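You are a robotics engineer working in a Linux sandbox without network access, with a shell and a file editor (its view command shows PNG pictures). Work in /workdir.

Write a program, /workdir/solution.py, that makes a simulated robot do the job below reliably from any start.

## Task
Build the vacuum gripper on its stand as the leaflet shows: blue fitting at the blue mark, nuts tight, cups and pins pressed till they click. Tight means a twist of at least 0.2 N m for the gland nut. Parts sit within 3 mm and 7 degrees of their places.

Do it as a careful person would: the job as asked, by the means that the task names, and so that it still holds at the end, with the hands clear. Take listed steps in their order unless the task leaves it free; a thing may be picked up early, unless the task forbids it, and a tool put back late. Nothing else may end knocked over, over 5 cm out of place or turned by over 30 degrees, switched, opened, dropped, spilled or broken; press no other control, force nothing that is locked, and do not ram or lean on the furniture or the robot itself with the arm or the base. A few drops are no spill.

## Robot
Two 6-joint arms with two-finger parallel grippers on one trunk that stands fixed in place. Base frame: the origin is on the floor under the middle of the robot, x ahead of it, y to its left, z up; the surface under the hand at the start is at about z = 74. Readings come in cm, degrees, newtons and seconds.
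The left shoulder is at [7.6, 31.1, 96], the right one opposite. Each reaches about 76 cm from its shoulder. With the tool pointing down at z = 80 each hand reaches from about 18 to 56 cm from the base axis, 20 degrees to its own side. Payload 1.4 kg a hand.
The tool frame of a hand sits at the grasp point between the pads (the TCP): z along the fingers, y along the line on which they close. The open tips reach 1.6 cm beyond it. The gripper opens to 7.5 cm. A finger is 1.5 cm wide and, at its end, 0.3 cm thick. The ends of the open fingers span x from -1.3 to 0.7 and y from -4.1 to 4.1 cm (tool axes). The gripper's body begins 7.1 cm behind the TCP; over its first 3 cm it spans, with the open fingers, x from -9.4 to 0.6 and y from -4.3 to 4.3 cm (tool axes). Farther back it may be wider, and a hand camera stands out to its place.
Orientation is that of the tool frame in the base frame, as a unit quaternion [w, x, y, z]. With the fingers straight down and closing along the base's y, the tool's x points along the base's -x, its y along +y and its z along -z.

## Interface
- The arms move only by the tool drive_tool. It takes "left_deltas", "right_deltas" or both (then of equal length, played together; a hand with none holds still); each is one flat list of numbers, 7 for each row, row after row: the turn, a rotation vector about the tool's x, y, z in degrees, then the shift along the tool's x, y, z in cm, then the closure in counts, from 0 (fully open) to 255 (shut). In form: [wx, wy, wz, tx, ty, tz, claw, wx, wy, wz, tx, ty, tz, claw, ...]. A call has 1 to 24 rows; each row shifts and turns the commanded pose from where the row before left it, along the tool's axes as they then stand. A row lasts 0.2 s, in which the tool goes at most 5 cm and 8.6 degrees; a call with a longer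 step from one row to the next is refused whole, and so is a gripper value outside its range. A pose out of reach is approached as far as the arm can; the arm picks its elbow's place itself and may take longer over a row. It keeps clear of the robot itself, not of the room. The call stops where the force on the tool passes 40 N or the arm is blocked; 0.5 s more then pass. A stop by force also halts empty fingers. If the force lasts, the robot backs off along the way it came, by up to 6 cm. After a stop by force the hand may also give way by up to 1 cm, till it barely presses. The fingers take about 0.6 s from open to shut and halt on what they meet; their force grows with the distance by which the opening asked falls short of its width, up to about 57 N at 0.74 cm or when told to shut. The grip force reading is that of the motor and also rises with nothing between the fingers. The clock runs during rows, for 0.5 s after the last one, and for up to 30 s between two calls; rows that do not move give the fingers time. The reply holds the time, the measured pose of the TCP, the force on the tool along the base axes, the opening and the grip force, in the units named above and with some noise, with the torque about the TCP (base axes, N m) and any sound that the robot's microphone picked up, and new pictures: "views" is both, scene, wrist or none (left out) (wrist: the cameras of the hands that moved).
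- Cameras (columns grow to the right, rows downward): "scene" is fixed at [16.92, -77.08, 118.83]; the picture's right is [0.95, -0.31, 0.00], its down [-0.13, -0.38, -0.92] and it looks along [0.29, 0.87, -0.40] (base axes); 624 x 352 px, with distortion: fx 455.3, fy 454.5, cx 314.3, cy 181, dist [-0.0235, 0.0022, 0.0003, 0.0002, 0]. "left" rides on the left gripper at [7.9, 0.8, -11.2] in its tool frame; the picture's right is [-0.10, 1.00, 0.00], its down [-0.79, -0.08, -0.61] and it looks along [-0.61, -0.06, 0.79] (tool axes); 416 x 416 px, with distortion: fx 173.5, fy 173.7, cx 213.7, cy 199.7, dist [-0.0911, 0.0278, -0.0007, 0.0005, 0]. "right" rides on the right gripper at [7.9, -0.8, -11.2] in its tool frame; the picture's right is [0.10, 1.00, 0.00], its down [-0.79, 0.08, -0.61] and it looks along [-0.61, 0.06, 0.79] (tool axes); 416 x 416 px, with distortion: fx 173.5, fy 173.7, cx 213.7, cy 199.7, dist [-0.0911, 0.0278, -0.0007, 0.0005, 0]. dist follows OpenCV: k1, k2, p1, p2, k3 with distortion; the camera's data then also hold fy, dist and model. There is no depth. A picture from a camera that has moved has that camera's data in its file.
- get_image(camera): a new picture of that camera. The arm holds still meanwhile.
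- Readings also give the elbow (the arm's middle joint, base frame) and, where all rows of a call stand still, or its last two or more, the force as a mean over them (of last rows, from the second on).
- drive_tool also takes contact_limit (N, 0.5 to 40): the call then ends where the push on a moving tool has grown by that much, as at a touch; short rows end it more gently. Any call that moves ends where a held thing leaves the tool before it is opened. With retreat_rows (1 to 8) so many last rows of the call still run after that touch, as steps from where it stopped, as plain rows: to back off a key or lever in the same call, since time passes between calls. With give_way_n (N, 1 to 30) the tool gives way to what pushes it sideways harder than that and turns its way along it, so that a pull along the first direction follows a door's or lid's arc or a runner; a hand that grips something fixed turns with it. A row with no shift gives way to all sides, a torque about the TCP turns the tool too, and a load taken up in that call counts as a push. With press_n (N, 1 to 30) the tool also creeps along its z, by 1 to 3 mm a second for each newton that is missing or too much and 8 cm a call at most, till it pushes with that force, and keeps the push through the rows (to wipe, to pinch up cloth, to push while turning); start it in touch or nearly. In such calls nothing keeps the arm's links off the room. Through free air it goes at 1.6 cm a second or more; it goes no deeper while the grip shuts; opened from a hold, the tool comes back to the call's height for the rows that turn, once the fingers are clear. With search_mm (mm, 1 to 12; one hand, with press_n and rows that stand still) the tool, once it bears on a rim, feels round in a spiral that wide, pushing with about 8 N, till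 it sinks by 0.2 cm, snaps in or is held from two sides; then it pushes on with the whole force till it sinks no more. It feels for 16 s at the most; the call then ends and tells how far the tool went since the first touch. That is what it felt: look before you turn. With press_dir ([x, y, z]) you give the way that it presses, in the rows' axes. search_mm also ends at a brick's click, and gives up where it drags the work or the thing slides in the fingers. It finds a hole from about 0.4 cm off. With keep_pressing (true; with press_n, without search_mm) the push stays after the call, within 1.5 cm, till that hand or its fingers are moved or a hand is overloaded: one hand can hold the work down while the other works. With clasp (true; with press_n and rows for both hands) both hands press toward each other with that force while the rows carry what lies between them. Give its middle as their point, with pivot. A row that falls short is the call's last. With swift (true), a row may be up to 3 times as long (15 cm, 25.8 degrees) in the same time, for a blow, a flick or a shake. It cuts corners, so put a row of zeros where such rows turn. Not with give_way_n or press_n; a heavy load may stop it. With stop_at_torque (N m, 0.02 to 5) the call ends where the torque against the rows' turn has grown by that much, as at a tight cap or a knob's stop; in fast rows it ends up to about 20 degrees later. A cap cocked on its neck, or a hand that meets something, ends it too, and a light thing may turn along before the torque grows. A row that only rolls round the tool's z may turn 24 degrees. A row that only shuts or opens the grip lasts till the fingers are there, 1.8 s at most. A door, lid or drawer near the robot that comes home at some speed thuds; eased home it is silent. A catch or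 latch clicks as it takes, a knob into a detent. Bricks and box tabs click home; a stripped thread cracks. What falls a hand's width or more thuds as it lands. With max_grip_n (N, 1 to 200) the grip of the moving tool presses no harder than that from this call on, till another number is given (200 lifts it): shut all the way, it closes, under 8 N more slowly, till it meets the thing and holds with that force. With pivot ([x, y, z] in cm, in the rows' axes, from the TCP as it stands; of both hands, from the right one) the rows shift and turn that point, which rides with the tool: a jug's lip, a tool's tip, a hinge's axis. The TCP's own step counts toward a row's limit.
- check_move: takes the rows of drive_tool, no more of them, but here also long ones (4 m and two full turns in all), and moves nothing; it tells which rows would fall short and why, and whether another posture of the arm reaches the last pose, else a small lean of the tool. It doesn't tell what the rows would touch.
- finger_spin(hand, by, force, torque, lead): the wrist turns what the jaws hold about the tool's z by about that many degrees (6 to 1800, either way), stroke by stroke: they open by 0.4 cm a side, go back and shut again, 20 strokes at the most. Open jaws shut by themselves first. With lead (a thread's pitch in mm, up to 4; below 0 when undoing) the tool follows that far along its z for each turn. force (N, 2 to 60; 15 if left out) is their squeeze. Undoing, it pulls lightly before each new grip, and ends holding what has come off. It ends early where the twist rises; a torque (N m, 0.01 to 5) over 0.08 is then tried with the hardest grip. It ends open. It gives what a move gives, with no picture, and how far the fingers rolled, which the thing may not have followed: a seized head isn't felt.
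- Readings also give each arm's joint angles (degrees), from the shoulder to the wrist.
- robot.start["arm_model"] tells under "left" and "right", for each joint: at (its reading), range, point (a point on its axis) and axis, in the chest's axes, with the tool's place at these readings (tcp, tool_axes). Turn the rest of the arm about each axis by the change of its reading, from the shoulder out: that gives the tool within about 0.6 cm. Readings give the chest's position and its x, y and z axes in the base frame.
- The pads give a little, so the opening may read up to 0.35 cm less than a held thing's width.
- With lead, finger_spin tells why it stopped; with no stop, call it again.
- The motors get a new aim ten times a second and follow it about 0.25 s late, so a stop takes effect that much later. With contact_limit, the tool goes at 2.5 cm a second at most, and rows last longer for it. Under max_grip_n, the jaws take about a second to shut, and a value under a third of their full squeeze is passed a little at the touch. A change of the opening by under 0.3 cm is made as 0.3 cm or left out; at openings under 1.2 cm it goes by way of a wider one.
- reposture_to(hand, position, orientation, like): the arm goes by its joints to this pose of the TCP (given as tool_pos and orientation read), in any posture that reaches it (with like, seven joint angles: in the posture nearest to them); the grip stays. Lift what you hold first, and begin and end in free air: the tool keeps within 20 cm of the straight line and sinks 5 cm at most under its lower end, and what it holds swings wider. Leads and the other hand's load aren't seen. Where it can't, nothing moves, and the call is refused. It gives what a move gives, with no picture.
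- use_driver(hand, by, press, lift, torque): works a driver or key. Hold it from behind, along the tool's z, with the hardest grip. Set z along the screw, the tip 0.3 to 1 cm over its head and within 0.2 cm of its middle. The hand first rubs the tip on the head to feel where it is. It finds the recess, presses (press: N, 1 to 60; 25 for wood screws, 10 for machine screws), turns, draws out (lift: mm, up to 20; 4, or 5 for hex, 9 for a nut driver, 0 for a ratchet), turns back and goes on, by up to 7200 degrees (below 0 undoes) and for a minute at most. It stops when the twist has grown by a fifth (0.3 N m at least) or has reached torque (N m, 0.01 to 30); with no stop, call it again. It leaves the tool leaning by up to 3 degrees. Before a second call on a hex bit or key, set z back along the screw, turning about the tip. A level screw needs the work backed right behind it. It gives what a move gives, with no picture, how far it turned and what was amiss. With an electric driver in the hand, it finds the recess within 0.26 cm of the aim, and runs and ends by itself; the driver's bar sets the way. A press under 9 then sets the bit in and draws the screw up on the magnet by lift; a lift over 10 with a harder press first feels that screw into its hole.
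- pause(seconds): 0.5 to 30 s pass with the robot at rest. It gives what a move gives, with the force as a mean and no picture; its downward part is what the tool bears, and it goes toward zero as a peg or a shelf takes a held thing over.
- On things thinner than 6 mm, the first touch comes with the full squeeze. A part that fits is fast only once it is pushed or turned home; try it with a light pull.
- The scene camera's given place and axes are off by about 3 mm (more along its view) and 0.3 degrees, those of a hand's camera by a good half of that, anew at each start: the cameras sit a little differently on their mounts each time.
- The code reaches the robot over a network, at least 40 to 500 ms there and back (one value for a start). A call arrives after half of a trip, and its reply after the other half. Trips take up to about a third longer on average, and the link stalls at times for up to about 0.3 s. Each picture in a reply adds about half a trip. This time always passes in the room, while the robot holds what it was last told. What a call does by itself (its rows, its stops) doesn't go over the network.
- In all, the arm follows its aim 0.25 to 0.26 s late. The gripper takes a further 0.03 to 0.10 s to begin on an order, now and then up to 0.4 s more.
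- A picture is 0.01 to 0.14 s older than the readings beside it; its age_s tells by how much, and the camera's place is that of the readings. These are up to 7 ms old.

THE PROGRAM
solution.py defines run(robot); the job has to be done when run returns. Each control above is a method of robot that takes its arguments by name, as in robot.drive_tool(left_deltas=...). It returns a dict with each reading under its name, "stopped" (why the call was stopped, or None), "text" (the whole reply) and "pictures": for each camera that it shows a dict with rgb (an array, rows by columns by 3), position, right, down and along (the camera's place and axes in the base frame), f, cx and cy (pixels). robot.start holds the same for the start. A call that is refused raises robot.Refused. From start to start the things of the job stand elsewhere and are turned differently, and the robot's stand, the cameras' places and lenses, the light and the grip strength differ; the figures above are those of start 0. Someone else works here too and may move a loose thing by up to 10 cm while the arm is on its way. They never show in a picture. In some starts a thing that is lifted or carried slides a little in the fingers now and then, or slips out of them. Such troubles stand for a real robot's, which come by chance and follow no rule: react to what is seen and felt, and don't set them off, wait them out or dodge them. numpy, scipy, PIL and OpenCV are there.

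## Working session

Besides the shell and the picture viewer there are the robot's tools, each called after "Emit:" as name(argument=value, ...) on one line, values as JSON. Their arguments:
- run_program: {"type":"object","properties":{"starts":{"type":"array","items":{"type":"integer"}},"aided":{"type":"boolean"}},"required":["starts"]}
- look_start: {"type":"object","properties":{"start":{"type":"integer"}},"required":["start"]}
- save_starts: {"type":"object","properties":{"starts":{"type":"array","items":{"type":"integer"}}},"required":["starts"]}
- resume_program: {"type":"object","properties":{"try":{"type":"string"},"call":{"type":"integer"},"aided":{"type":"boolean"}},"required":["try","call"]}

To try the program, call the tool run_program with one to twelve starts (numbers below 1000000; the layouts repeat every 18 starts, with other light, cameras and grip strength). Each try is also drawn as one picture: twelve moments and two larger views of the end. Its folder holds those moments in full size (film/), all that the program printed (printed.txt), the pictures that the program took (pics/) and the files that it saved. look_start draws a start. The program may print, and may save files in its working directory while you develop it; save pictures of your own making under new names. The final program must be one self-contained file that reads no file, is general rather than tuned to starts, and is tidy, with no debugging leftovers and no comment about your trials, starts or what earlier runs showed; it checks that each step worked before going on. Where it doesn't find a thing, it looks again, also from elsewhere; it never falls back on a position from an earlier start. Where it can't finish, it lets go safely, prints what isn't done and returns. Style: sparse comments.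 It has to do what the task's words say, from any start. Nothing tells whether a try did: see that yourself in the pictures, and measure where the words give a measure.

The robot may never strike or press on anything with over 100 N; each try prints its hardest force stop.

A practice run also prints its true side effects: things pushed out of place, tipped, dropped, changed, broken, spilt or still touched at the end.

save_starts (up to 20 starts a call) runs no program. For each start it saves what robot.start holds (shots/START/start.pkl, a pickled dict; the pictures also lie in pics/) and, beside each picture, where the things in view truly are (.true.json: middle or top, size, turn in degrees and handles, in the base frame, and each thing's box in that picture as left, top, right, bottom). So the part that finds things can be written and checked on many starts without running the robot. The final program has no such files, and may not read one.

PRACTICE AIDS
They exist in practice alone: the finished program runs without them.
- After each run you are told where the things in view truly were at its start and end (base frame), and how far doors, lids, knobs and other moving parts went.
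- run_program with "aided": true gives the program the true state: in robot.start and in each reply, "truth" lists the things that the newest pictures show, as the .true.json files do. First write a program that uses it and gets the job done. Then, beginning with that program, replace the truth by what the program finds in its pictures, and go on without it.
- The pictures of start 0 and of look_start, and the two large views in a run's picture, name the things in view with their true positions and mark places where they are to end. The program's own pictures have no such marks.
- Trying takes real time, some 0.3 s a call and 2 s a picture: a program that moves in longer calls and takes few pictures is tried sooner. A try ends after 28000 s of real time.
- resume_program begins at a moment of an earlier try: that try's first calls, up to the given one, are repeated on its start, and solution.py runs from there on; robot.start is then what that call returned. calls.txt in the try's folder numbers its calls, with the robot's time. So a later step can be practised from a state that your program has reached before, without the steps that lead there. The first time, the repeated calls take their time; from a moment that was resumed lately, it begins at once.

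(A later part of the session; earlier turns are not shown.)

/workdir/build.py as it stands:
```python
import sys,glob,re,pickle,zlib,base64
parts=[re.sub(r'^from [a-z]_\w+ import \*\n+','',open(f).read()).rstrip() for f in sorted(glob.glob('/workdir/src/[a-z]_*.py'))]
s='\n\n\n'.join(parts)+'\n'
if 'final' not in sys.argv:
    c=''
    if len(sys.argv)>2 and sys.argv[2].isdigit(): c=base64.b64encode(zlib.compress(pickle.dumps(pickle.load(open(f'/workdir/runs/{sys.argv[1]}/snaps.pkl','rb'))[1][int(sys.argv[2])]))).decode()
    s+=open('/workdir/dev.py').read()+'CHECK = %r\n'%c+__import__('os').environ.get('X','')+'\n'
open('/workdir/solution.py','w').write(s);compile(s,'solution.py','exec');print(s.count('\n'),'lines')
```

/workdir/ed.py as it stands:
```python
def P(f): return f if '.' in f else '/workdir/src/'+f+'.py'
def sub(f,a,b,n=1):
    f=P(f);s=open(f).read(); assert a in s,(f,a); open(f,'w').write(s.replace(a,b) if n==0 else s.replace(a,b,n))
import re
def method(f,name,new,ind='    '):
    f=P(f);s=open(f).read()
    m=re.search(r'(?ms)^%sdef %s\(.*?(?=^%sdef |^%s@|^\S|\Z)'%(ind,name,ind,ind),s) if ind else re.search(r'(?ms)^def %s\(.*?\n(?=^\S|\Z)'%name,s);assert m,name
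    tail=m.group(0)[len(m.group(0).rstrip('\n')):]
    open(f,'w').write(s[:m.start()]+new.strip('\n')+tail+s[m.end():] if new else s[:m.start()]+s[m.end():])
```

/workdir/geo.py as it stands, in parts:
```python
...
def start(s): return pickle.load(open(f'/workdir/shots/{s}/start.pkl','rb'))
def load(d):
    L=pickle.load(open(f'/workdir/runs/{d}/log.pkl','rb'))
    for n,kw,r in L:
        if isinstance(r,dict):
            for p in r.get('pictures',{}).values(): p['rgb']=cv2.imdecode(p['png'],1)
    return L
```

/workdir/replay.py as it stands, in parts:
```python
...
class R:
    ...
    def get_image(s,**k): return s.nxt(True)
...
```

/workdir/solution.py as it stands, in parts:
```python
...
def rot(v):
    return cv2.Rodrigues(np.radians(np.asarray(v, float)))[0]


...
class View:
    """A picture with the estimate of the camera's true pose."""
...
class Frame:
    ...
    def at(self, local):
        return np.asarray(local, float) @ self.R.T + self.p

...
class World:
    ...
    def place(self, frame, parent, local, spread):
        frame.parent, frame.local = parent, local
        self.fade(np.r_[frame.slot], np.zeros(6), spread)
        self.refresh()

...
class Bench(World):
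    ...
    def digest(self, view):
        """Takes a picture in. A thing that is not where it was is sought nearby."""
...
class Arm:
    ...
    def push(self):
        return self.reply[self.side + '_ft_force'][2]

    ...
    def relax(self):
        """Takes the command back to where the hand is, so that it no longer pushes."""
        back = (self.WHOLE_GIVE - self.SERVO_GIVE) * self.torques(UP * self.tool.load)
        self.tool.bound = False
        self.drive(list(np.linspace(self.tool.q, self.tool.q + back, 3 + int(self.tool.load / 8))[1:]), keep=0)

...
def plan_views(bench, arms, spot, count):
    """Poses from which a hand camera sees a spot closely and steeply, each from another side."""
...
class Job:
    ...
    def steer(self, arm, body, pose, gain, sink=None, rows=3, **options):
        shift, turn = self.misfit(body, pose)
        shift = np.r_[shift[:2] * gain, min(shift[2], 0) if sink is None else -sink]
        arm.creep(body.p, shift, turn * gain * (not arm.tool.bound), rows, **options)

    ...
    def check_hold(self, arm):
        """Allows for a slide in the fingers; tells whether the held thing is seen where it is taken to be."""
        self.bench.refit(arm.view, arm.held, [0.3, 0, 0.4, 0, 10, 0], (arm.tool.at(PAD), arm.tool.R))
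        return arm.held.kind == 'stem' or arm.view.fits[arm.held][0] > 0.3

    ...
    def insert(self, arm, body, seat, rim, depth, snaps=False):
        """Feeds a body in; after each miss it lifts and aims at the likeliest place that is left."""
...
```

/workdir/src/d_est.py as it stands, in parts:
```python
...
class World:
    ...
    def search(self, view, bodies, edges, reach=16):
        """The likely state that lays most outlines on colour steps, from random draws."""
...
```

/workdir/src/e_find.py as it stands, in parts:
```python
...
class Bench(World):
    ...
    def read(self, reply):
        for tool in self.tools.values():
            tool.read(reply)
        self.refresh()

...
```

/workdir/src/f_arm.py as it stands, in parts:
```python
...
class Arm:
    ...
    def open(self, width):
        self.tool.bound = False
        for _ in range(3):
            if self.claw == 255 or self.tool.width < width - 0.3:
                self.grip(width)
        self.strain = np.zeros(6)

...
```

```bash
cd /workdir && cat > /tmp/cups2.py <<'EOF'
import glob,re
for f in sorted(x for r in ('025','026','028','033') for x in glob.glob(f'runs/{r}_*/o.txt')):
    for blk in re.split(r'(?m)^(?=>> fit )',open(f).read()):
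        if not blk.startswith('>> fit cup'): continue
        feeds=re.split(r'(?m)^(?=>> feed )',blk)[1:]
        if len(feeds)>1:
            out=[]
            for fd in feeds[:-1][:6]:
                m=re.findall(r' m(\d+)/(\d+).*?cup\[\S+ \S+ (\S+?)\]',fd)
                n=re.findall(r'(?m)^(\d+) [lr]',fd)[-1]
                out.append(f"[h{float(m[-2][2])-6.3:.2f} {m[0][0]}>{m[-1][0]}/{m[-1][1]} @{n}]")
            print(f[5:18],*out)
EOF
python /tmp/cups2.py; grep -n -A60 ">> fit cup 9.23" runs/033_start1004/o.txt | sed -n 16,62p | cut -c1-130
```

```text
025_start72/o [h0.79 84>83/41 @501]
025_start78/o [h0.83 85>85/42 @586]
025_start78/o [h0.89 88>88/44 @661]
025_start86/o [h1.00 86>86/62 @669]
025_start86/o [h0.94 79>79/45 @721]
025_start87/o [h0.85 43>56/45 @528]
026_start104/ [h0.89 30>29/47 @662] [h0.89 32>40/44 @670] [h0.89 45>49/44 @678] [h0.88 55>57/44 @686] [h0.85 64>74/46 @695]
026_start104/ [h0.78 87>88/60 @723] [h0.98 86>88/62 @732]
026_start81/o [h0.91 79>80/43 @507] [h0.90 81>80/45 @516]
026_start85/o [h0.91 88>89/61 @576]
026_start89/o [h0.85 85>86/57 @575]
026_start89/o [h0.82 83>87/55 @605]
026_start94/o [h0.67 81>84/44 @587] [h0.48 84>84/42 @599] [h0.41 85>84/41 @611] [h0.23 84>85/42 @626] [h0.24 84>84/41 @639] [h0.23 84>83/44 @653]
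026_start97/o [h0.93 82>84/42 @614]
026_start98/o [h0.90 86>87/44 @571]
028_start105/ [h0.96 79>78/39 @593]
028_start107/ [h0.92 87>87/56 @658]
028_start112/ [h0.74 88>90/57 @517]
028_start115/ [h0.89 88>86/57 @560]
028_start120/ [h0.74 85>86/57 @559] [h0.94 85>86/57 @567]
028_start121/ [h0.74 88>90/40 @595]
033_start1004 [h0.95 87>85/63 @660] [h0.82 87>87/63 @668] [h0.94 84>85/63 @678]
033_start1004 [h0.70 80>81/37 @712] [h0.56 81>79/39 @722] [h0.63 82>79/38 @733]
033_start1130 [h0.78 75>70/60 @624]
033_start1130 [h0.96 71>72/65 @656]
033_start1130 [h0.74 73>72/46 @691] [h0.71 76>73/46 @702]
033_start2014 [h0.74 87>88/60 @540] [h0.73 88>88/61 @548]
033_start2016 [h0.92 87>88/41 @507]
1000-702 r 17r cup[9.26 -.23 9.59][.2 -.7] F[-6 -3 0] T-0.09 w1.15/55   ~[.5 -.6 .0]y-71 t2
1001-    look [-.04 .07 .03] s94/95 r96/20 m82/41 cup[9.19 -.25 9.60][.1 -.9]89/15
1002->> check_hold right @702 2878s
1003->> feed right cup . 0.9 0.6 . @702 2878s
1004-703 r 3r cup[9.27 -.01 8.44][.1 -1.0] F[-1 1 4] T-0.09 w1.33/55   ~[.5 -.4 .1]y-71 t2
1005-704 r 3r cup[9.27 .03 8.03][.2 -1.3] F[0 1 3] T-0.08 w1.41/54   ~[.5 -.5 .1]y-71 t2
1006-    look [.05 .07 .10] s95/101 r98/19 m80/38 cup[9.20 .09 8.13][.2 -1.5]97/17
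1007->> check_hold right @704 2886s
1008-705 r 3r cup[9.23 -.03 7.62][.1 -1.3] F[-3 -1 3] T-0.07 w1.41/54   ~[.6 -.5 -.1]y-71 t2
1009-706 r 7r cup[9.21 -.02 7.28][.4 -1.5] F[-3 -1 6] T-0.07 w1.41/54   ~[.6 -.6 -.0]y-71 t2
1010-707 r 7r cup[9.16 .06 7.10][.5 -1.7] F[-1 -0 8] T-0.06 w1.41/55   ~[.6 -.7 .0]y-71 t2
1011-    look [-.09 -.02 -.02] s94/103 r97/20 m76/40 cup[9.18 -.04 7.07][.4 -1.6]98/17
1012-709 r 7r cup[9.04 .47 7.10][1.0 -2.8] F[-4 -2 10] T-0.05 w1.41/55   ~[.7 -.6 .0]y-71 t2
1013-    look [-.02 -.05 -.09] s45/106 r96/18 m63/38 cup[9.09 .44 7.00][.9 -2.8]97/13
1014-711 r 2r cup[9.06 .48 7.24][.9 -2.7] F[-7 -4 -0] T0.03 w1.41/54   ~[.7 -.5 .0]y-71 t2
1015-712 r 3r cup[9.04 .40 8.59][.9 -2.7] F[0 -0 -4] T0.00 w1.41/55   ~[.6 -.6 -.1]y-71 t2
1016-    look [.07 -.10 -.09] s89/100 r98/18 m81/37 cup[9.15 .47 8.50][.7 -2.7]99/17
1017->> check_hold right @712 2924s
1018->> feed right cup . 0.9 0.6 . @712 2924s
1019-713 r 2r cup[9.26 -.15 8.72][.5 .1] F[-8 -4 0] T0.01 w1.41/55   ~[.5 -.7 .0]y-71 t2
1020-714 r 3r cup[9.22 -.18 8.09][.6 .2] F[-1 0 3] T-0.01 w1.41/55   ~[.5 -.5 .1]y-72 t2
1021-    look [.01 .08 .12] s91/100 r98/20 m81/39 cup[9.14 -.15 8.22][.6 .0]98/17
1022->> check_hold right @714 2934s
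1023-715 r 3r cup[9.23 -.19 7.60][.6 .1] F[0 -0 2] T0.01 w1.41/55   ~[.6 -.6 -.1]y-72 t2
1024-716 r 7r cup[9.25 -.03 7.23][.8 -.1] F[-1 0 5] T-0.04 w1.41/55   ~[.5 -.7 -.0]y-72 t2
1025-717 r 7r cup[9.17 .04 6.98][1.0 -.5] F[1 -0 8] T-0.02 w1.41/55   ~[.6 -.6 .1]y-72 t2
1026-    look [-.04 -.00 .06] s95/103 r98/19 m80/39 cup[9.17 -.00 7.04][.9 -.6]98/17
1027-719 r 7r cup[9.09 .40 6.97][1.4 -1.5] F[0 1 10] T0.00 w1.41/55   ~[.7 -.7 -.0]y-72 t1
1028-    look [-.03 .02 -.11] s61/106 r94/18 m68/38 cup[9.07 .36 6.86][1.4 -1.5]98/14
1029-721 r 2r cup[9.13 .31 6.98][1.3 -1.2] F[-10 -5 -0] T-0.06 w1.41/54   ~[.6 -.6 .1]y-72 t1
1030-722 r 4r cup[9.09 .32 8.61][1.4 -1.3] F[-0 0 -4] T-0.04 w1.41/55   ~[.6 -.6 .0]y-72 t1
1031-    look [-.01 .08 .00] s93/101 r98/19 m79/39 cup[9.02 .31 8.61][1.5 -1.3]98/17
1032->> check_hold right @722 2972s
1033->> feed right cup . 0.9 0.6 . @722 2972s
1034-723 r 2r cup[9.39 -.16 8.55][1.0 -1.6] F[10 6 -0] T-0.06 w1.41/55   ~[.6 -.6 -.0]y-71 t1
1035-724 r 3r cup[9.36 -.16 8.06][1.3 -2.0] F[2 2 2] T-0.03 w1.41/55   ~[.6 -.5 .2]y-71 t1
1036-    look [.08 .02 .16] s94/101 r97/20 m82/37 cup[9.34 -.06 8.22][1.3 -2.3]98/17
1037->> check_hold right @724 2980s
1038-725 r 3r cup[9.38 -.01 7.77][.5 -1.1] F[-11 -5 -1] T0.02 w1.41/55   ~[.6 -.7 -.0]y-71 t2
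1039-726 r 3r cup[9.41 -.14 7.54][.4 -1.0] F[0 -1 2] T0.00 w1.41/54   ~[.7 -.6 -.0]y-71 t2
1040-727 r 7r cup[9.32 .03 7.30][.5 -1.5] F[4 2 6] T0.00 w1.41/55   ~[.8 -.6 -.1]y-71 t2
1041-728 r 7r cup[9.18 .35 7.25][.9 -2.5] F[3 2 6] T0.01 w1.41/54   ~[.7 -.5 -.0]y-72 t2
1042-    look [.01 .07 -.07] s68/105 r93/18 m71/38 cup[9.10 .36 7.19][1.1 -2.5]96/14
1043-730 r 7r cup[9.11 .41 6.94][1.2 -2.9] F[-1 -0 10] T-0.03 w1.41/54   ~[.7 -.7 .1]y-72 t2
1044-    look [-.04 .05 -.00] s76/106 r97/18 m69/37 cup[9.07 .36 6.93][1.1 -2.9]89/14
1045-732 r 2r cup[9.10 .35 7.11][1.0 -2.6] F[-6 -2 1] T0.04 w1.41/55   ~[.7 -.6 .0]y-72 t2
```

```bash
cd /workdir && python - <<'EOF'
import pickle,glob,cv2,numpy as np
n=0;keys=set()
for f in glob.glob('runs/033_*/log.pkl'):
    for x in pickle.load(open(f,'rb')):
        if x[0]=='get_image': n+=1; keys|=set(x[2])
print(n,keys)
ims=[]
for k in (556,558,562,564,571,574,582,584,586,591,593,595,679,681):
    f=glob.glob(f'runs/035_start127/pics/{k}_*.png')[0]
    im=cv2.imread(f)[125:225,175:255][::-1,::-1];im=cv2.resize(im,None,fx=2.8,fy=2.8,interpolation=cv2.INTER_CUBIC)
    cv2.putText(im,str(k),(3,14),0,.5,(0,255,255),2);ims.append(im)
cv2.imwrite('/tmp/m.png',np.vstack([np.hstack(ims[:7]),np.hstack(ims[7:])]))
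import json
for k in (556,558,562,564,571,574,582,584,586,591,593,595,597):
    j=json.load(open(glob.glob(f'runs/035_start127/pics/{k}_*.json')[0]));print(k,j.get('position'))
EOF
sed -n 545,625p runs/035_start127/calls.txt | awk '{printf "%s %s %s; ",$1,$2,substr($4,1,1)}'; ls runs/035_start127/pics | grep png | awk -F_ '$1>=545 && $1<=625{printf "%s ",$1}'
```

```text
305 {'stopped', 'truth', 'pictures', 'taken', 'text'}
556 [30.95, 13.8, 96.88]
558 [31.31, 14.09, 95.25]
562 [31.34, 14.15, 94.31]
564 [31.35, 14.15, 93.8]
571 [31.18, 14.17, 95.84]
574 [31.49, 14.47, 95.92]
582 [31.42, 14.36, 94.57]
584 [31.54, 14.19, 96.32]
586 [31.33, 14.08, 95.69]
591 [31.33, 13.96, 94.64]
593 [31.29, 13.93, 94.45]
595 [31.35, 13.84, 96.18]
597 [31.66, 14.28, 95.54]
545 1214.0 d; 546 1214.1 g; 547 1217.7 d; 548 1218.9 d; 549 1222.1 d; 550 1223.2 d; 551 1226.5 d; 552 1228.5 d; 553 1228.6 g; 554 1232.3 d; 555 1232.4 g; 556 1235.4 d; 557 1236.5 d; 558 1239.4 d; 559 1240.5 d; 560 1243.8 d; 561 1245.0 d; 562 1247.0 d; 563 1247.1 g; 564 1250.9 d; 565 1251.0 g; 566 1254.1 d; 567 1255.3 d; 568 1257.8 d; 569 1259.0 d; 570 1262.0 d; 571 1263.1 d; 572 1265.1 d; 573 1267.1 d; 574 1267.2 g; 575 1270.3 d; 576 1271.5 d; 577 1274.4 d; 578 1275.5 d; 579 1278.4 d; 580 1280.4 d; 581 1282.4 d; 582 1282.5 g; 583 1286.0 d; 584 1287.4 d; 585 1289.8 d; 586 1291.1 d; 587 1294.2 d; 588 1296.2 d; 589 1296.3 g; 590 1300.2 d; 591 1300.2 g; 592 1303.1 d; 593 1304.4 d; 594 1307.4 d; 595 1308.6 d; 596 1312.0 d; 597 1313.2 d; 598 1314.4 d; 599 1315.7 d; 600 1317.7 d; 601 1317.8 g; 602 1320.2 d; 603 1320.3 g; 604 1321.8 d; 605 1323.2 d; 606 1326.2 d; 607 1327.3 d; 608 1330.6 d; 609 1331.7 d; 610 1333.7 d; 611 1333.8 g; 612 1337.0 d; 613 1338.1 d; 614 1340.8 d; 615 1342.0 d; 616 1344.9 d; 617 1346.1 d; 618 1348.1 d;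 619 1350.1 d; 620 1350.2 g; 621 1351.4 d; 622 1352.7 d; 623 1355.7 d; 624 1359.5 d; 625 1363.8 d; 545 549 550 554 556 558 562 564 571 574 582 584 586 591 593 595 597 601 603 605 609 611 613 615 619 621 623 625 
```

View /tmp/m.png

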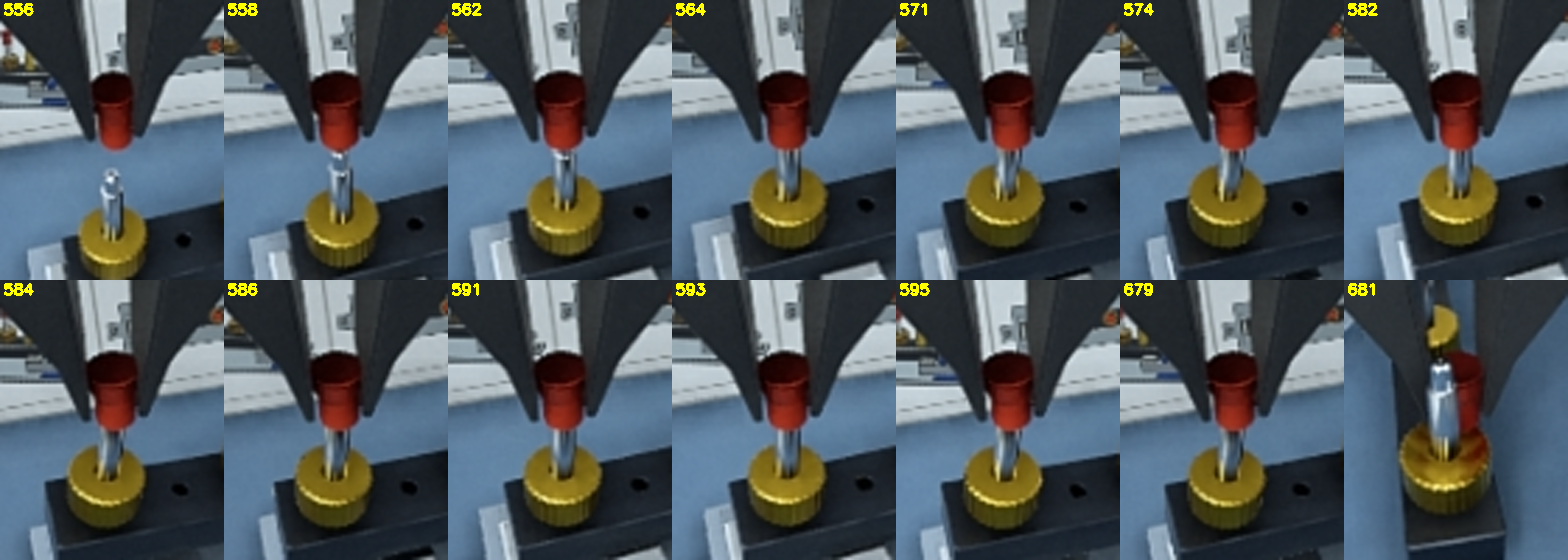

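```bash
cd /workdir && cat > /tmp/p.py <<'EOF'
import glob,re,numpy as np
ok={'cup':[],'pin':[]};pre={'cup':[],'pin':[]}
for f in sorted(x for r in ('025','026','028','033') for x in glob.glob(f'runs/{r}_*/o.txt')):
    for blk in re.split(r'(?m)^(?=>> fit )',open(f).read()):
        m=re.match(r'>> fit (cup|pin) (\S+)',blk)
        if not m: continue
        k,x=m[1],float(m[2]);z0={'cup':6.3,'pin':.82}[k]
        for fd in re.split(r'(?m)^(?=>> feed )',blk)[1:]:
            if '>> press' not in fd: continue
            S=[]
            for l in fd.split('>> press')[1].splitlines():
                z=re.search(k+r'\[(\S+) (\S+) (\S+?)\].*F\[\S+ \S+ (\S+)\]',l)
                if z:
                    S.append((round(np.hypot(float(z[1])-x,float(z[2])),2),round(float(z[3])-z0,2),float(z[4])))
                    if 'snap' in l or 'click' in l: ok[k].append(S[-1]);pre[k]+=S[:-1];break
            else:
                if S: print(f[5:18],k,*map(float,max(S,key=lambda s:s[2])))
for k in ok: print(k,len(ok[k]),np.percentile(ok[k],[0,10,50,90,100],axis=0).T.round(2).tolist(), 'before, push>20:',[tuple(map(float,s)) for s in pre[k] if s[2]>20][:12])
EOF
python /tmp/p.py
```

```text
026_start94/o cup 0.48 0.43 19.0
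026_start94/o cup 0.68 -0.63 15.0
026_start94/o cup 0.66 -0.57 19.0
026_start94/o cup 0.69 -0.68 20.0
026_start94/o cup 0.67 -0.62 18.0
026_start94/o cup 0.66 -0.56 16.0
026_start94/o cup 0.12 -0.34 26.0
026_start94/o cup 0.53 -0.61 3.0
026_start94/o cup 0.22 -0.54 7.0
026_start94/o cup 0.64 -0.61 3.0
026_start94/o cup 0.15 -0.11 3.0
026_start94/o cup 0.44 -0.66 4.0
033_start1130 cup 0.73 0.62 12.0
cup 179 [[0.0, 0.03, 0.07, 0.15, 0.41], [-0.06, -0.01, 0.08, 0.18, 0.29], [5.0, 7.0, 11.0, 14.0, 16.0]] before, push>20: []
pin 94 [[0.0, 0.05, 0.13, 0.21, 0.32], [-0.24, -0.11, -0.01, 0.08, 0.16], [8.0, 11.0, 12.0, 15.0, 17.0]] before, push>20: []
```

```bash
cd /workdir && python - <<'EOF'
from ed import *
method('h_job','press','''
    def press(self, arm, part, seat):
        """Pushes a held part home; tells whether it clicked, or else is seen on its seat after the full push."""
        for _ in range(13):
            *aside, height = part.p - seat()[0]
            if arm.clicked or arm.push > 28 or np.linalg.norm(aside) > 0.7 or height < -0.5:
                break
            self.steer(arm, part, seat(), 0.3, 0.15, force=3)
        if arm.clicked or arm.push < 25:
            return arm.clicked
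        arm.relax()
        arm.look()
        return self.check_hold(arm) and np.linalg.norm(part.p - seat()[0]) < 0.45
''')
method('f_arm','look','''
    def look(self, pictures=None):
        if not pictures:
            reply = self.robot.get_image(camera=self.side)
            self.heard += reply.get('heard') or ''
            pictures = reply['pictures']
        self.view = View(pictures[self.side], self.bench.cameras[self.side])
        self.bench.digest(self.view)
''')
EOF
python build.py final && cp solution.py old/final_036.py && (python -m pyflakes solution.py 2>&1 | head -5); OMP_NUM_THREADS=1 python - <<'EOF'
import pickle,glob,sys
sys.path.insert(0,'/workdir')
import solution as S
class R: pass
r=R(); r.start=pickle.load(open(sorted(glob.glob('/workdir/shots/*/start.pkl'))[0],'rb'))
j=S.Job(r); print(j.overdue, j.suspects, len(S.plan_views(j.bench,j.arms,S.np.array([42,0,80.]),3)))
p=[p for p in j.bench.parts if p.kind=='nut'][0]
j.bench.place(p,None,(p.at(S.UP*1.4),p.R@S.rot([180,0,0])),[0.2,0.2,0.02,0.5,0.5,0]); print(p.R[2,2])
EOF
diff old/final_035.py solution.py | head -120
```

```text
1736 lines
python3.13: No module named pyflakes
False set() 3
-1.0
921c921
< class Unfinished(Exception):
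---
> class Abandoned(Exception):
924a925,928
> class Unfinished(Exception):
>     """A step cannot be done."""
> 
> 
1031c1035,1038
<         pictures = pictures or self.robot.get_image(camera=self.side)['pictures']
---
>         if not pictures:
>             reply = self.robot.get_image(camera=self.side)
>             self.heard += reply.get('heard') or ''
>             pictures = reply['pictures']
1313a1321
> PATIENCE = 2200  # seconds after which a failed step is not tried again
1323a1332,1336
>         self.begun, self.suspects = robot.start['clock'], set()
> 
>     @property
>     def overdue(self):
>         return max(arm.reply['clock'] for arm in self.arms) > self.begun + PATIENCE
1507c1520
<         for misses in range(12):
---
>         for misses in range(5 if body in self.suspects else 12):
1514c1527
<             if not self.check_hold(arm) and misses > 1:
---
>             if (not self.check_hold(arm) or self.overdue) and misses > 1:
1548c1561
<         """Pushes a held part home; tells whether it clicked."""
---
>         """Pushes a held part home; tells whether it clicked, or else is seen on its seat after the full push."""
1554c1567,1571
<         return arm.clicked
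---
>         if arm.clicked or arm.push < 25:
>             return arm.clicked
>         arm.relax()
>         arm.look()
>         return self.check_hold(arm) and np.linalg.norm(part.p - seat()[0]) < 0.45
1557a1575,1577
>         if part in self.suspects and part.R[2, 2] > 0.9:
>             bench.place(part, None, (part.at(UP * LENGTHS[kind]), part.R @ rot([180, 0, 0])), [0.2, 0.2, 0.02, 0.5, 0.5, 0])
>         self.suspects.discard(part)
1571a1592,1593
>         if kind == 'nut' and part in bench.last_seen:
>             self.suspects.add(part)  # a fallen nut that will not go on is taken to be upside down
1572a1595
>         self.suspects.discard(part)
1662a1686,1692
>     def check_manifold(self):
>         """Ends the job if the manifold is no longer seen on the stand."""
>         lookouts = plan_views(self.bench, self.arms, self.bar.p + UP * 3, 3)
>         views = (self.scout(*lookout) for lookout in lookouts)
>         if lookouts and all(max(view.fits[self.bar][0], self.bench.agreement(view, self.bar)) < 0.3 for view in views):
>             raise Abandoned('the manifold has left the stand')
> 
1666c1696
<         for _ in range(10):
---
>         for failures in range(1, 11):
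1673a1704,1708
>             if self.overdue:
>                 raise Abandoned(reason)
>             if self.fitted and failures % 2 == 0:
>                 with suppress(Setback):
>                     self.check_manifold()
1690a1726,1727
>         except Abandoned as reason:
>             print(f'Stopped: {reason}.')
1692c1729
<         with suppress(Unfinished):
---
>         with suppress(Unfinished, Abandoned):
```

Emit:
run_program(starts=[135,136,137,138,139,140])

```text
start 135: the program ran to its end; ended at 1332 s after 625 calls; force stops 0; side effects: none; picture: runs/036_start135/film.png
truly, at the start (base frame, cm): gripper manifold middle [31.3, 8.5, 75.5], turned -59.0 degrees; bronze filter middle [33.9, 42.5, 76.4], turned -123.0 degrees; cup stem middle [41.5, 37.6, 77.3], turned -123.0 degrees; bronze filter middle [31.7, 39.1, 76.4], turned -123.0 degrees; cup stem middle [39.3, 34.2, 77.3], turned -123.0 degrees; bronze filter middle [29.5, 35.8, 76.4], turned -123.0 degrees; cup stem middle [37.1, 30.9, 77.3], turned -123.0 degrees; bronze filter middle [27.4, 32.4, 76.4], turned -123.0 degrees; cup stem middle [34.9, 27.5, 77.3], turned -123.0 degrees; gland nut middle [28.0, -15.0, 75.5], turned -58.0 degrees; suction cup middle [32.9, -11.9, 75.8], turned -58.0 degrees; gland nut middle [30.5, -19.1, 75.5], turned -58.0 degrees; suction cup middle [35.5, -16.0, 75.8], turned -58.0 degrees; gland nut middle [33.1, -23.1, 75.5], turned -58.0 degrees; suction cup middle [38.0, -20.1, 75.8], turned -58.0 degrees; gland nut middle [35.6, -27.2, 75.5], turned -58.0 degrees
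truly, at the end (base frame, cm): gripper manifold middle [46.0, 7.6, 78.1], turned -90.0 degrees; cup stem middle [46.8, 16.7, 81.1], turned -135.0 degrees; cup stem middle [46.8, 10.6, 81.1], turned -145.0 degrees; cup stem middle [46.8, 4.5, 81.1], turned -147.0 degrees; cup stem middle [46.9, -1.6, 81.1], turned -149.0 degrees; gland nut middle [46.8, 16.8, 79.7], turned -16.0 degrees; suction cup middle [46.8, 16.8, 84.0], turned -25.0 degrees; gland nut middle [46.8, 10.6, 79.7], turned -34.0 degrees; suction cup middle [46.8, 10.6, 84.0], turned -26.0 degrees; gland nut middle [46.8, 4.5, 79.7], turned -85.0 degrees; suction cup middle [46.8, 4.5, 84.0], turned -41.0 degrees; gland nut middle [46.9, -1.7, 79.7], turned -53.0 degrees; suction cup middle [46.9, -1.7, 84.0], turned -28.0 degrees; centring pin middle [46.8, 13.7, 79.9], turned -123.0 degrees; centring pin middle [46.8, 1.4, 79.9], turned -82.0 degrees; stem rack middle [34.5, 34.9, 74.9], turned -123.0 degrees
The vacuum gripper is built.

start 136: the program ran to its end; ended at 1325 s after 667 calls; force stops 0; side effects: none; picture: runs/036_start136/film.png
truly, at the start (base frame, cm): gripper manifold middle [59.4, 11.3, 75.5], turned -87.0 degrees; bronze filter middle [30.5, 25.1, 76.4], turned -54.0 degrees; cup stem middle [37.8, 30.4, 77.3], turned -54.0 degrees; bronze filter middle [32.9, 21.9, 76.4], turned -54.0 degrees; cup stem middle [40.2, 27.2, 77.3], turned -54.0 degrees; bronze filter middle [35.2, 18.6, 76.4], turned -54.0 degrees; cup stem middle [42.5, 23.9, 77.3], turned -54.0 degrees; bronze filter middle [37.6, 15.4, 76.4], turned -54.0 degrees; cup stem middle [44.9, 20.7, 77.3], turned -54.0 degrees; gland nut middle [34.1, -13.2, 75.5], turned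 -69.0 degrees; suction cup middle [39.5, -11.1, 75.8], turned -69.0 degrees; gland nut middle [35.9, -17.7, 75.5], turned -69.0 degrees; suction cup middle [41.3, -15.5, 75.8], turned -69.0 degrees; gland nut middle [37.7, -22.1, 75.5], turned -69.0 degrees; suction cup middle [43.0, -20.0, 75.8], turned -69.0 degrees; gland nut middle [39.4, -26.6, 75.5], turned -69.0 degrees
truly, at the end (base frame, cm): gripper manifold middle [51.0, 2.5, 78.1], turned -90.0 degrees; cup stem middle [51.8, 11.8, 81.1], turned -62.0 degrees; cup stem middle [51.8, 5.6, 81.1], turned -73.0 degrees; cup stem middle [51.8, -0.5, 81.1], turned -69.0 degrees; cup stem middle [51.8, -6.7, 81.1], turned -79.0 degrees; gland nut middle [51.8, 11.7, 79.7], turned -56.0 degrees; suction cup middle [51.8, 11.8, 84.0], turned -50.0 degrees; gland nut middle [51.8, 5.6, 79.7], turned -64.0 degrees; suction cup middle [51.8, 5.5, 84.0], turned -37.0 degrees; gland nut middle [51.8, -0.6, 79.7], turned -67.0 degrees; suction cup middle [51.8, -0.5, 84.0], turned -48.0 degrees; gland nut middle [51.8, -6.7, 79.7], turned -79.0 degrees; suction cup middle [51.8, -6.7, 84.0], turned -49.0 degrees; centring pin middle [51.8, 8.6, 79.9], turned -56.0 degrees; centring pin middle [51.8, -3.7, 79.9], turned -63.0 degrees; white plug middle [30.3, 55.4, 74.6], turned 177.0 degrees
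The vacuum gripper is built.

start 137: the program ran to its end; ended at 1374 s after 652 calls; force stops 0; side effects: none; picture: runs/036_start137/film.png
truly, at the start (base frame, cm): gripper manifold middle [29.4, 17.0, 75.5], turned -70.0 degrees; bronze filter middle [49.4, 28.5, 76.4], turned -119.0 degrees; cup stem middle [57.3, 24.1, 77.3], turned -119.0 degrees; bronze filter middle [47.5, 25.0, 76.4], turned -119.0 degrees; cup stem middle [55.4, 20.6, 77.3], turned -119.0 degrees; bronze filter middle [45.6, 21.5, 76.4], turned -119.0 degrees; cup stem middle [53.4, 17.1, 77.3], turned -119.0 degrees; bronze filter middle [43.6, 18.0, 76.4], turned -119.0 degrees; cup stem middle [51.5, 13.6, 77.3], turned -119.0 degrees; gland nut middle [32.2, -20.0, 75.5], turned -71.0 degrees; suction cup middle [37.7, -18.1, 75.8], turned -71.0 degrees; gland nut middle [33.7, -24.5, 75.5], turned -71.0 degrees; suction cup middle [39.2, -22.6, 75.8], turned -71.0 degrees; gland nut middle [35.3, -29.1, 75.5], turned -71.0 degrees; suction cup middle [40.7, -27.2, 75.8], turned -71.0 degrees; gland nut middle [36.8, -33.6, 75.5], turned -71.0 degrees
truly, at the end (base frame, cm): gripper manifold middle [46.0, -2.5, 78.1], turned -90.0 degrees; cup stem middle [46.9, 6.7, 81.1], turned -123.0 degrees; cup stem middle [46.8, 0.6, 81.1], turned -126.0 degrees; cup stem middle [46.8, -5.5, 81.1], turned -140.0 degrees; cup stem middle [46.9, -11.7, 81.1], turned -146.0 degrees; gland nut middle [46.8, 6.7, 79.7], turned -105.0 degrees; suction cup middle [46.9, 6.7, 84.0], turned -50.0 degrees; gland nut middle [46.8, 0.6, 79.7], turned -69.0 degrees; suction cup middle [46.8, 0.5, 84.0], turned -61.0 degrees; gland nut middle [46.8, -11.7, 79.7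], turned -93.0 degrees; suction cup middle [46.9, -5.5, 84.0], turned -51.0 degrees; gland nut middle [46.8, -5.6, 79.7], turned -66.0 degrees; suction cup middle [46.9, -11.7, 84.0], turned -62.0 degrees; centring pin middle [46.9, 3.7, 79.9], turned -108.0 degrees; centring pin middle [46.9, -8.6, 79.9], turned -119.0 degrees; red plug middle [29.0, 49.2, 74.6], turned 177.0 degrees
The vacuum gripper is built.

start 138: the program ran to its end; ended at 1692 s after 645 calls; force stops 0; side effects: none; picture: runs/036_start138/film.png
truly, at the start (base frame, cm): gripper manifold middle [37.0, -5.0, 75.6], turned 69.0 degrees; bronze filter middle [43.9, 31.8, 76.4], turned -93.0 degrees; cup stem middle [52.9, 31.3, 77.3], turned -93.0 degrees; bronze filter middle [43.6, 27.9, 76.4], turned -93.0 degrees; cup stem middle [52.6, 27.3, 77.3], turned -93.0 degrees; bronze filter middle [43.4, 23.9, 76.4], turned -93.0 degrees; cup stem middle [52.4, 23.3, 77.3], turned -93.0 degrees; bronze filter middle [43.2, 19.9, 76.4], turned -93.0 degrees; cup stem middle [52.2, 19.4, 77.3], turned -93.0 degrees; gland nut middle [39.1, -21.1, 75.5], turned -112.0 degrees; suction cup middle [44.5, -23.3, 75.8], turned -112.0 degrees; gland nut middle [37.3, -25.6, 75.5], turned -112.0 degrees; suction cup middle [42.7, -27.7, 75.8], turned -112.0 degrees; gland nut middle [35.5, -30.0, 75.5], turned -112.0 degrees; suction cup middle [40.9, -32.2, 75.8], turned -112.0 degrees; gland nut middle [33.7, -34.5, 75.5], turned -112.0 degrees
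truly, at the end (base frame, cm): gripper manifold middle [46.0, -2.5, 78.1], turned -90.0 degrees; cup stem middle [46.9, 6.7, 81.1], turned -121.0 degrees; cup stem middle [46.8, 0.6, 81.1], turned -112.0 degrees; cup stem middle [46.8, -5.5, 81.1], turned -124.0 degrees; cup stem middle [46.9, -11.7, 81.1], turned -124.0 degrees; gland nut middle [46.8, 6.8, 79.7], turned -107.0 degrees; suction cup middle [46.9, 6.7, 84.0], turned -92.0 degrees; gland nut middle [46.8, 0.6, 79.7], turned -108.0 degrees; suction cup middle [46.8, 0.6, 84.0], turned -89.0 degrees; gland nut middle [46.8, -5.5, 79.7], turned -114.0 degrees; suction cup middle [46.8, -5.5, 84.0], turned -93.0 degrees; gland nut middle [46.8, -11.7, 79.7], turned -110.0 degrees; suction cup middle [46.9, -11.7, 84.0], turned -100.0 degrees; centring pin middle [46.9, 3.7, 80.0], turned -94.0 degrees; centring pin middle [46.9, -8.6, 79.9], turned -103.0 degrees; white plug middle [25.3, 50.4, 74.6], turned 177.0 degrees
The vacuum gripper is built.

start 139: the program ran to its end; ended at 1470 s after 693 calls; force stops 0; side effects: none; picture: runs/036_start139/film.png
truly, at the start (base frame, cm): gripper manifold middle [29.5, -1.2, 75.5], turned 90.0 degrees; bronze filter middle [21.2, 33.6, 76.4], turned -85.0 degrees; cup stem middle [30.2, 34.3, 77.3], turned -85.0 degrees; bronze filter middle [21.6, 29.6, 76.4], turned -85.0 degrees; cup stem middle [30.6, 30.3, 77.3], turned -85.0 degrees; bronze filter middle [21.9, 25.6, 76.4], turned -85.0 degrees; cup stem middle [30.9, 26.4, 77.3], turned -85.0 degrees; bronze filter middle [22.3, 21.6, 76.4], turned -85.0 degrees; cup stem middle [31.2, 22.4, 77.3], turned -85.0 degrees; gland nut middle [37.3, -18.1, 75.5],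 turned -69.0 degrees; suction cup middle [42.7, -16.0, 75.8], turned -69.0 degrees; gland nut middle [39.0, -22.6, 75.5], turned -69.0 degrees; suction cup middle [44.4, -20.5, 75.8], turned -69.0 degrees; gland nut middle [40.7, -27.0, 75.5], turned -69.0 degrees; suction cup middle [46.1, -25.0, 75.8], turned -69.0 degrees; gland nut middle [42.4, -31.5, 75.5], turned -69.0 degrees
truly, at the end (base frame, cm): gripper manifold middle [41.0, 2.5, 78.1], turned -90.0 degrees; cup stem middle [41.8, 11.7, 81.1], turned -127.0 degrees; cup stem middle [41.8, 5.6, 81.1], turned -163.0 degrees; cup stem middle [41.8, -0.6, 81.1], turned -75.0 degrees; cup stem middle [41.8, -6.7, 81.1], turned -77.0 degrees; gland nut middle [41.8, 11.7, 79.7], turned -55.0 degrees; suction cup middle [41.8, 11.8, 84.0], turned -38.0 degrees; gland nut middle [41.8, 5.6, 79.7], turned -66.0 degrees; suction cup middle [41.8, 5.5, 84.0], turned -49.0 degrees; gland nut middle [41.8, -0.6, 79.7], turned -63.0 degrees; suction cup middle [41.8, -0.6, 84.0], turned -51.0 degrees; gland nut middle [41.8, -6.7, 79.7], turned -68.0 degrees; suction cup middle [41.8, -6.7, 84.0], turned -50.0 degrees; centring pin middle [41.8, 8.7, 79.9], turned -153.0 degrees; centring pin middle [41.9, -3.6, 79.9], turned -14.0 degrees; stem rack middle [26.3, 28.0, 74.9], turned -85.0 degrees
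The vacuum gripper is built.

start 140: the program ran to its end; ended at 1433 s after 773 calls; force stops 0; side effects: none; picture: runs/036_start140/film.png
truly, at the start (base frame, cm): gripper manifold middle [41.5, 14.5, 75.5], turned 129.0 degrees; bronze filter middle [48.6, 39.4, 76.4], turned -54.0 degrees; cup stem middle [55.8, 44.7, 77.3], turned -54.0 degrees; bronze filter middle [50.9, 36.1, 76.4], turned -54.0 degrees; cup stem middle [58.2, 41.5, 77.3], turned -54.0 degrees; bronze filter middle [53.3, 32.9, 76.4], turned -54.0 degrees; cup stem middle [60.5, 38.3, 77.3], turned -54.0 degrees; bronze filter middle [55.7, 29.7, 76.4], turned -54.0 degrees; cup stem middle [62.9, 35.0, 77.3], turned -54.0 degrees; gland nut middle [41.5, -11.2, 75.5], turned -101.0 degrees; suction cup middle [47.2, -12.3, 75.8], turned -101.0 degrees; gland nut middle [40.5, -15.9, 75.5], turned -101.0 degrees; suction cup middle [46.2, -17.0, 75.8], turned -101.0 degrees; gland nut middle [39.6, -20.6, 75.5], turned -101.0 degrees; suction cup middle [45.3, -21.7, 75.8], turned -101.0 degrees; gland nut middle [38.6, -25.3, 75.5], turned -101.0 degrees
truly, at the end (base frame, cm): gripper manifold middle [56.0, 7.5, 78.1], turned -90.0 degrees; cup stem middle [56.8, 16.8, 81.1], turned -73.0 degrees; cup stem middle [56.8, 10.6, 81.1], turned -88.0 degrees; cup stem middle [56.8, 4.4, 81.1], turned -83.0 degrees; cup stem middle [56.9, -1.7, 81.1], turned -79.0 degrees; gland nut middle [56.8, 16.7, 79.7], turned -96.0 degrees; suction cup middle [56.8, 16.8, 84.0], turned -70.0 degrees; gland nut middle [56.8, 10.6, 79.7], turned -86.0 degrees; suction cup middle [56.8, 10.6, 84.0], turned -59.0 degrees; gland nut middle [56.8, 4.4, 79.7],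 turned -87.0 degrees; suction cup middle [56.8, 4.4, 84.0], turned -69.0 degrees; gland nut middle [56.9, -1.7, 79.7], turned -89.0 degrees; suction cup middle [56.9, -1.7, 84.0], turned -82.0 degrees; centring pin middle [56.8, 13.6, 79.9], turned -64.0 degrees; centring pin middle [56.8, 1.3, 79.9], turned -53.0 degrees; cup board middle [42.6, -18.4, 74.7], turned -101.0 degrees
The vacuum gripper is built.
```

```bash
cd /workdir && cmp solution.py runs/036_start140/solution.py && echo same; grep -n "truth\|open(\|pickle\|^import\|^from\|print(" solution.py; ls runs/036_start135/film | tail -4; python - <<'EOF'
import cv2,glob,numpy as np
ims=[]
for s in range(135,141):
    im=cv2.imread(f'runs/036_start{s}/film.png');h,w=im.shape[:2]
    im=im[int(h*0.58):];ims.append(cv2.resize(im,(900,int(im.shape[0]*900/w))))
cv2.imwrite('/tmp/m.png',np.vstack([np.hstack(ims[i:i+2]) for i in (0,2,4)]))
EOF
```

```text
same
1:from collections import defaultdict
2:from contextlib import suppress
3:from functools import cache, cached_property
4:from itertools import product
5:from types import SimpleNamespace
7:import cv2
8:import numpy as np
9:from scipy.linalg import block_diag
10:from scipy.ndimage import binary_closing, binary_dilation, binary_fill_holes, binary_opening, gaussian_filter1d
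11:from scipy.spatial import ConvexHull
12:from scipy.spatial.transform import Rotation
1082:    def open(self, width):
1538:        arm.open(opening)
1633:            arm.open(3.8)
1683:                    arm.open(arm.tool.width + 1.2)
1721:                    print(f'Gave up at {x:+.0f} cm along the manifold: {reason}.')
1725:            print(f'The manifold is not on the stand: {reason}.')
1727:            print(f'Stopped: {reason}.')
1732:        print('Not done: ' + ', '.join(left) + '.' if left else 'The vacuum gripper is built.')
08_809s.png
09_998s.png
10_1166s.png
11_1332s.png
```

View /tmp/m.png

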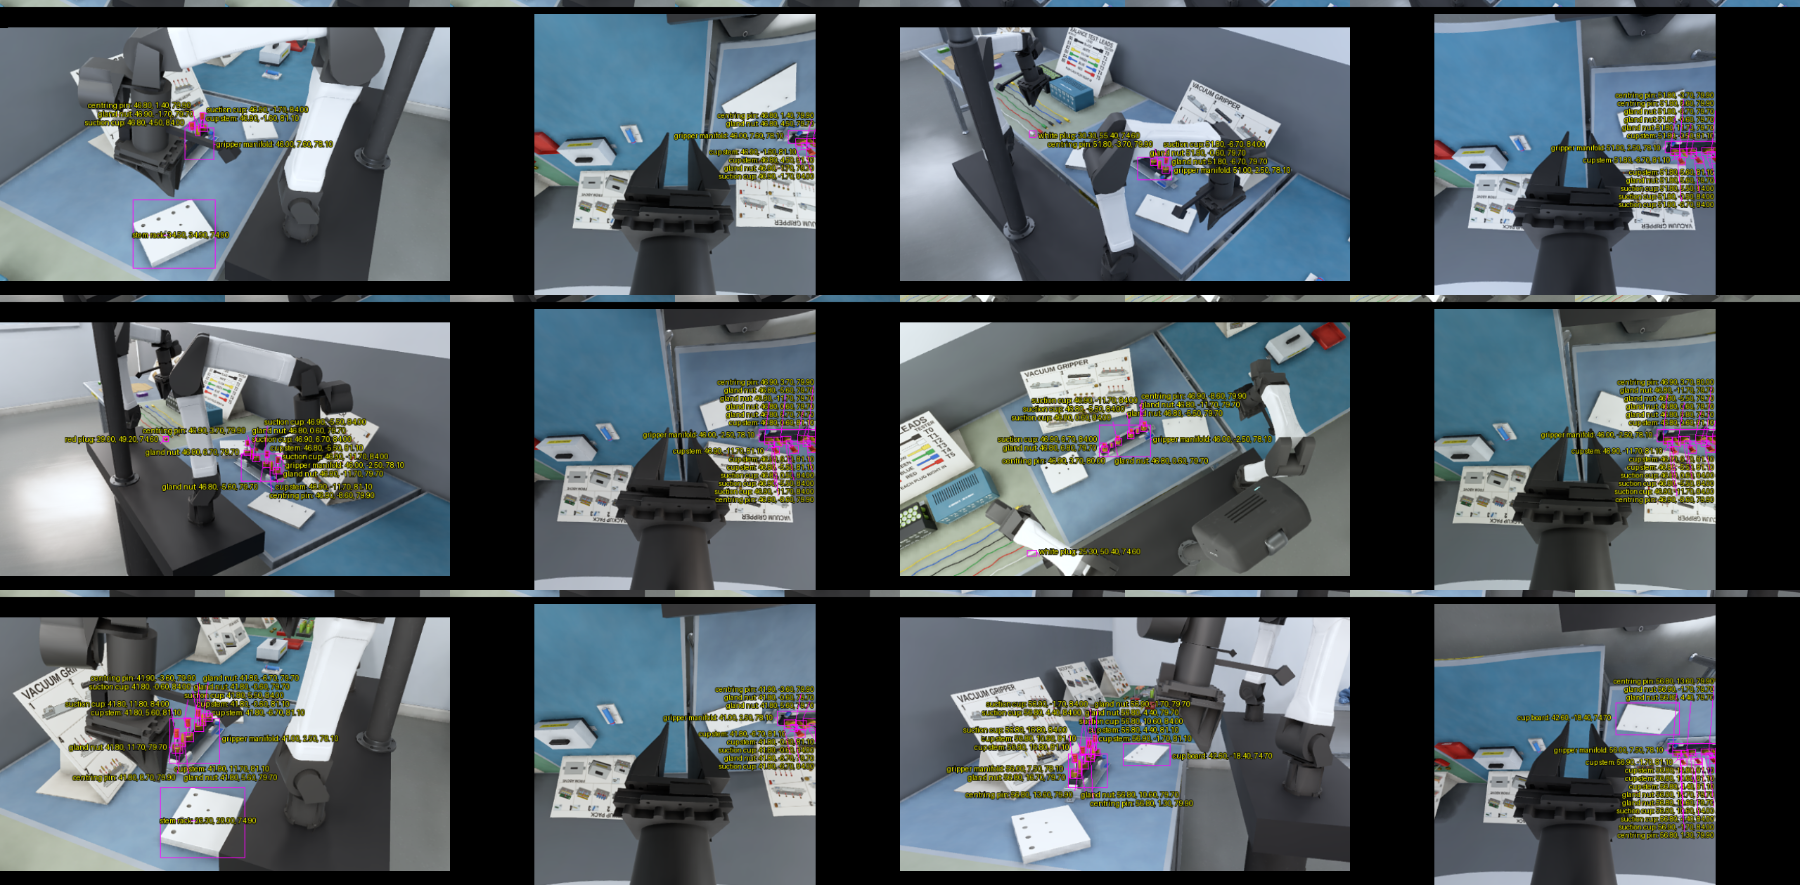

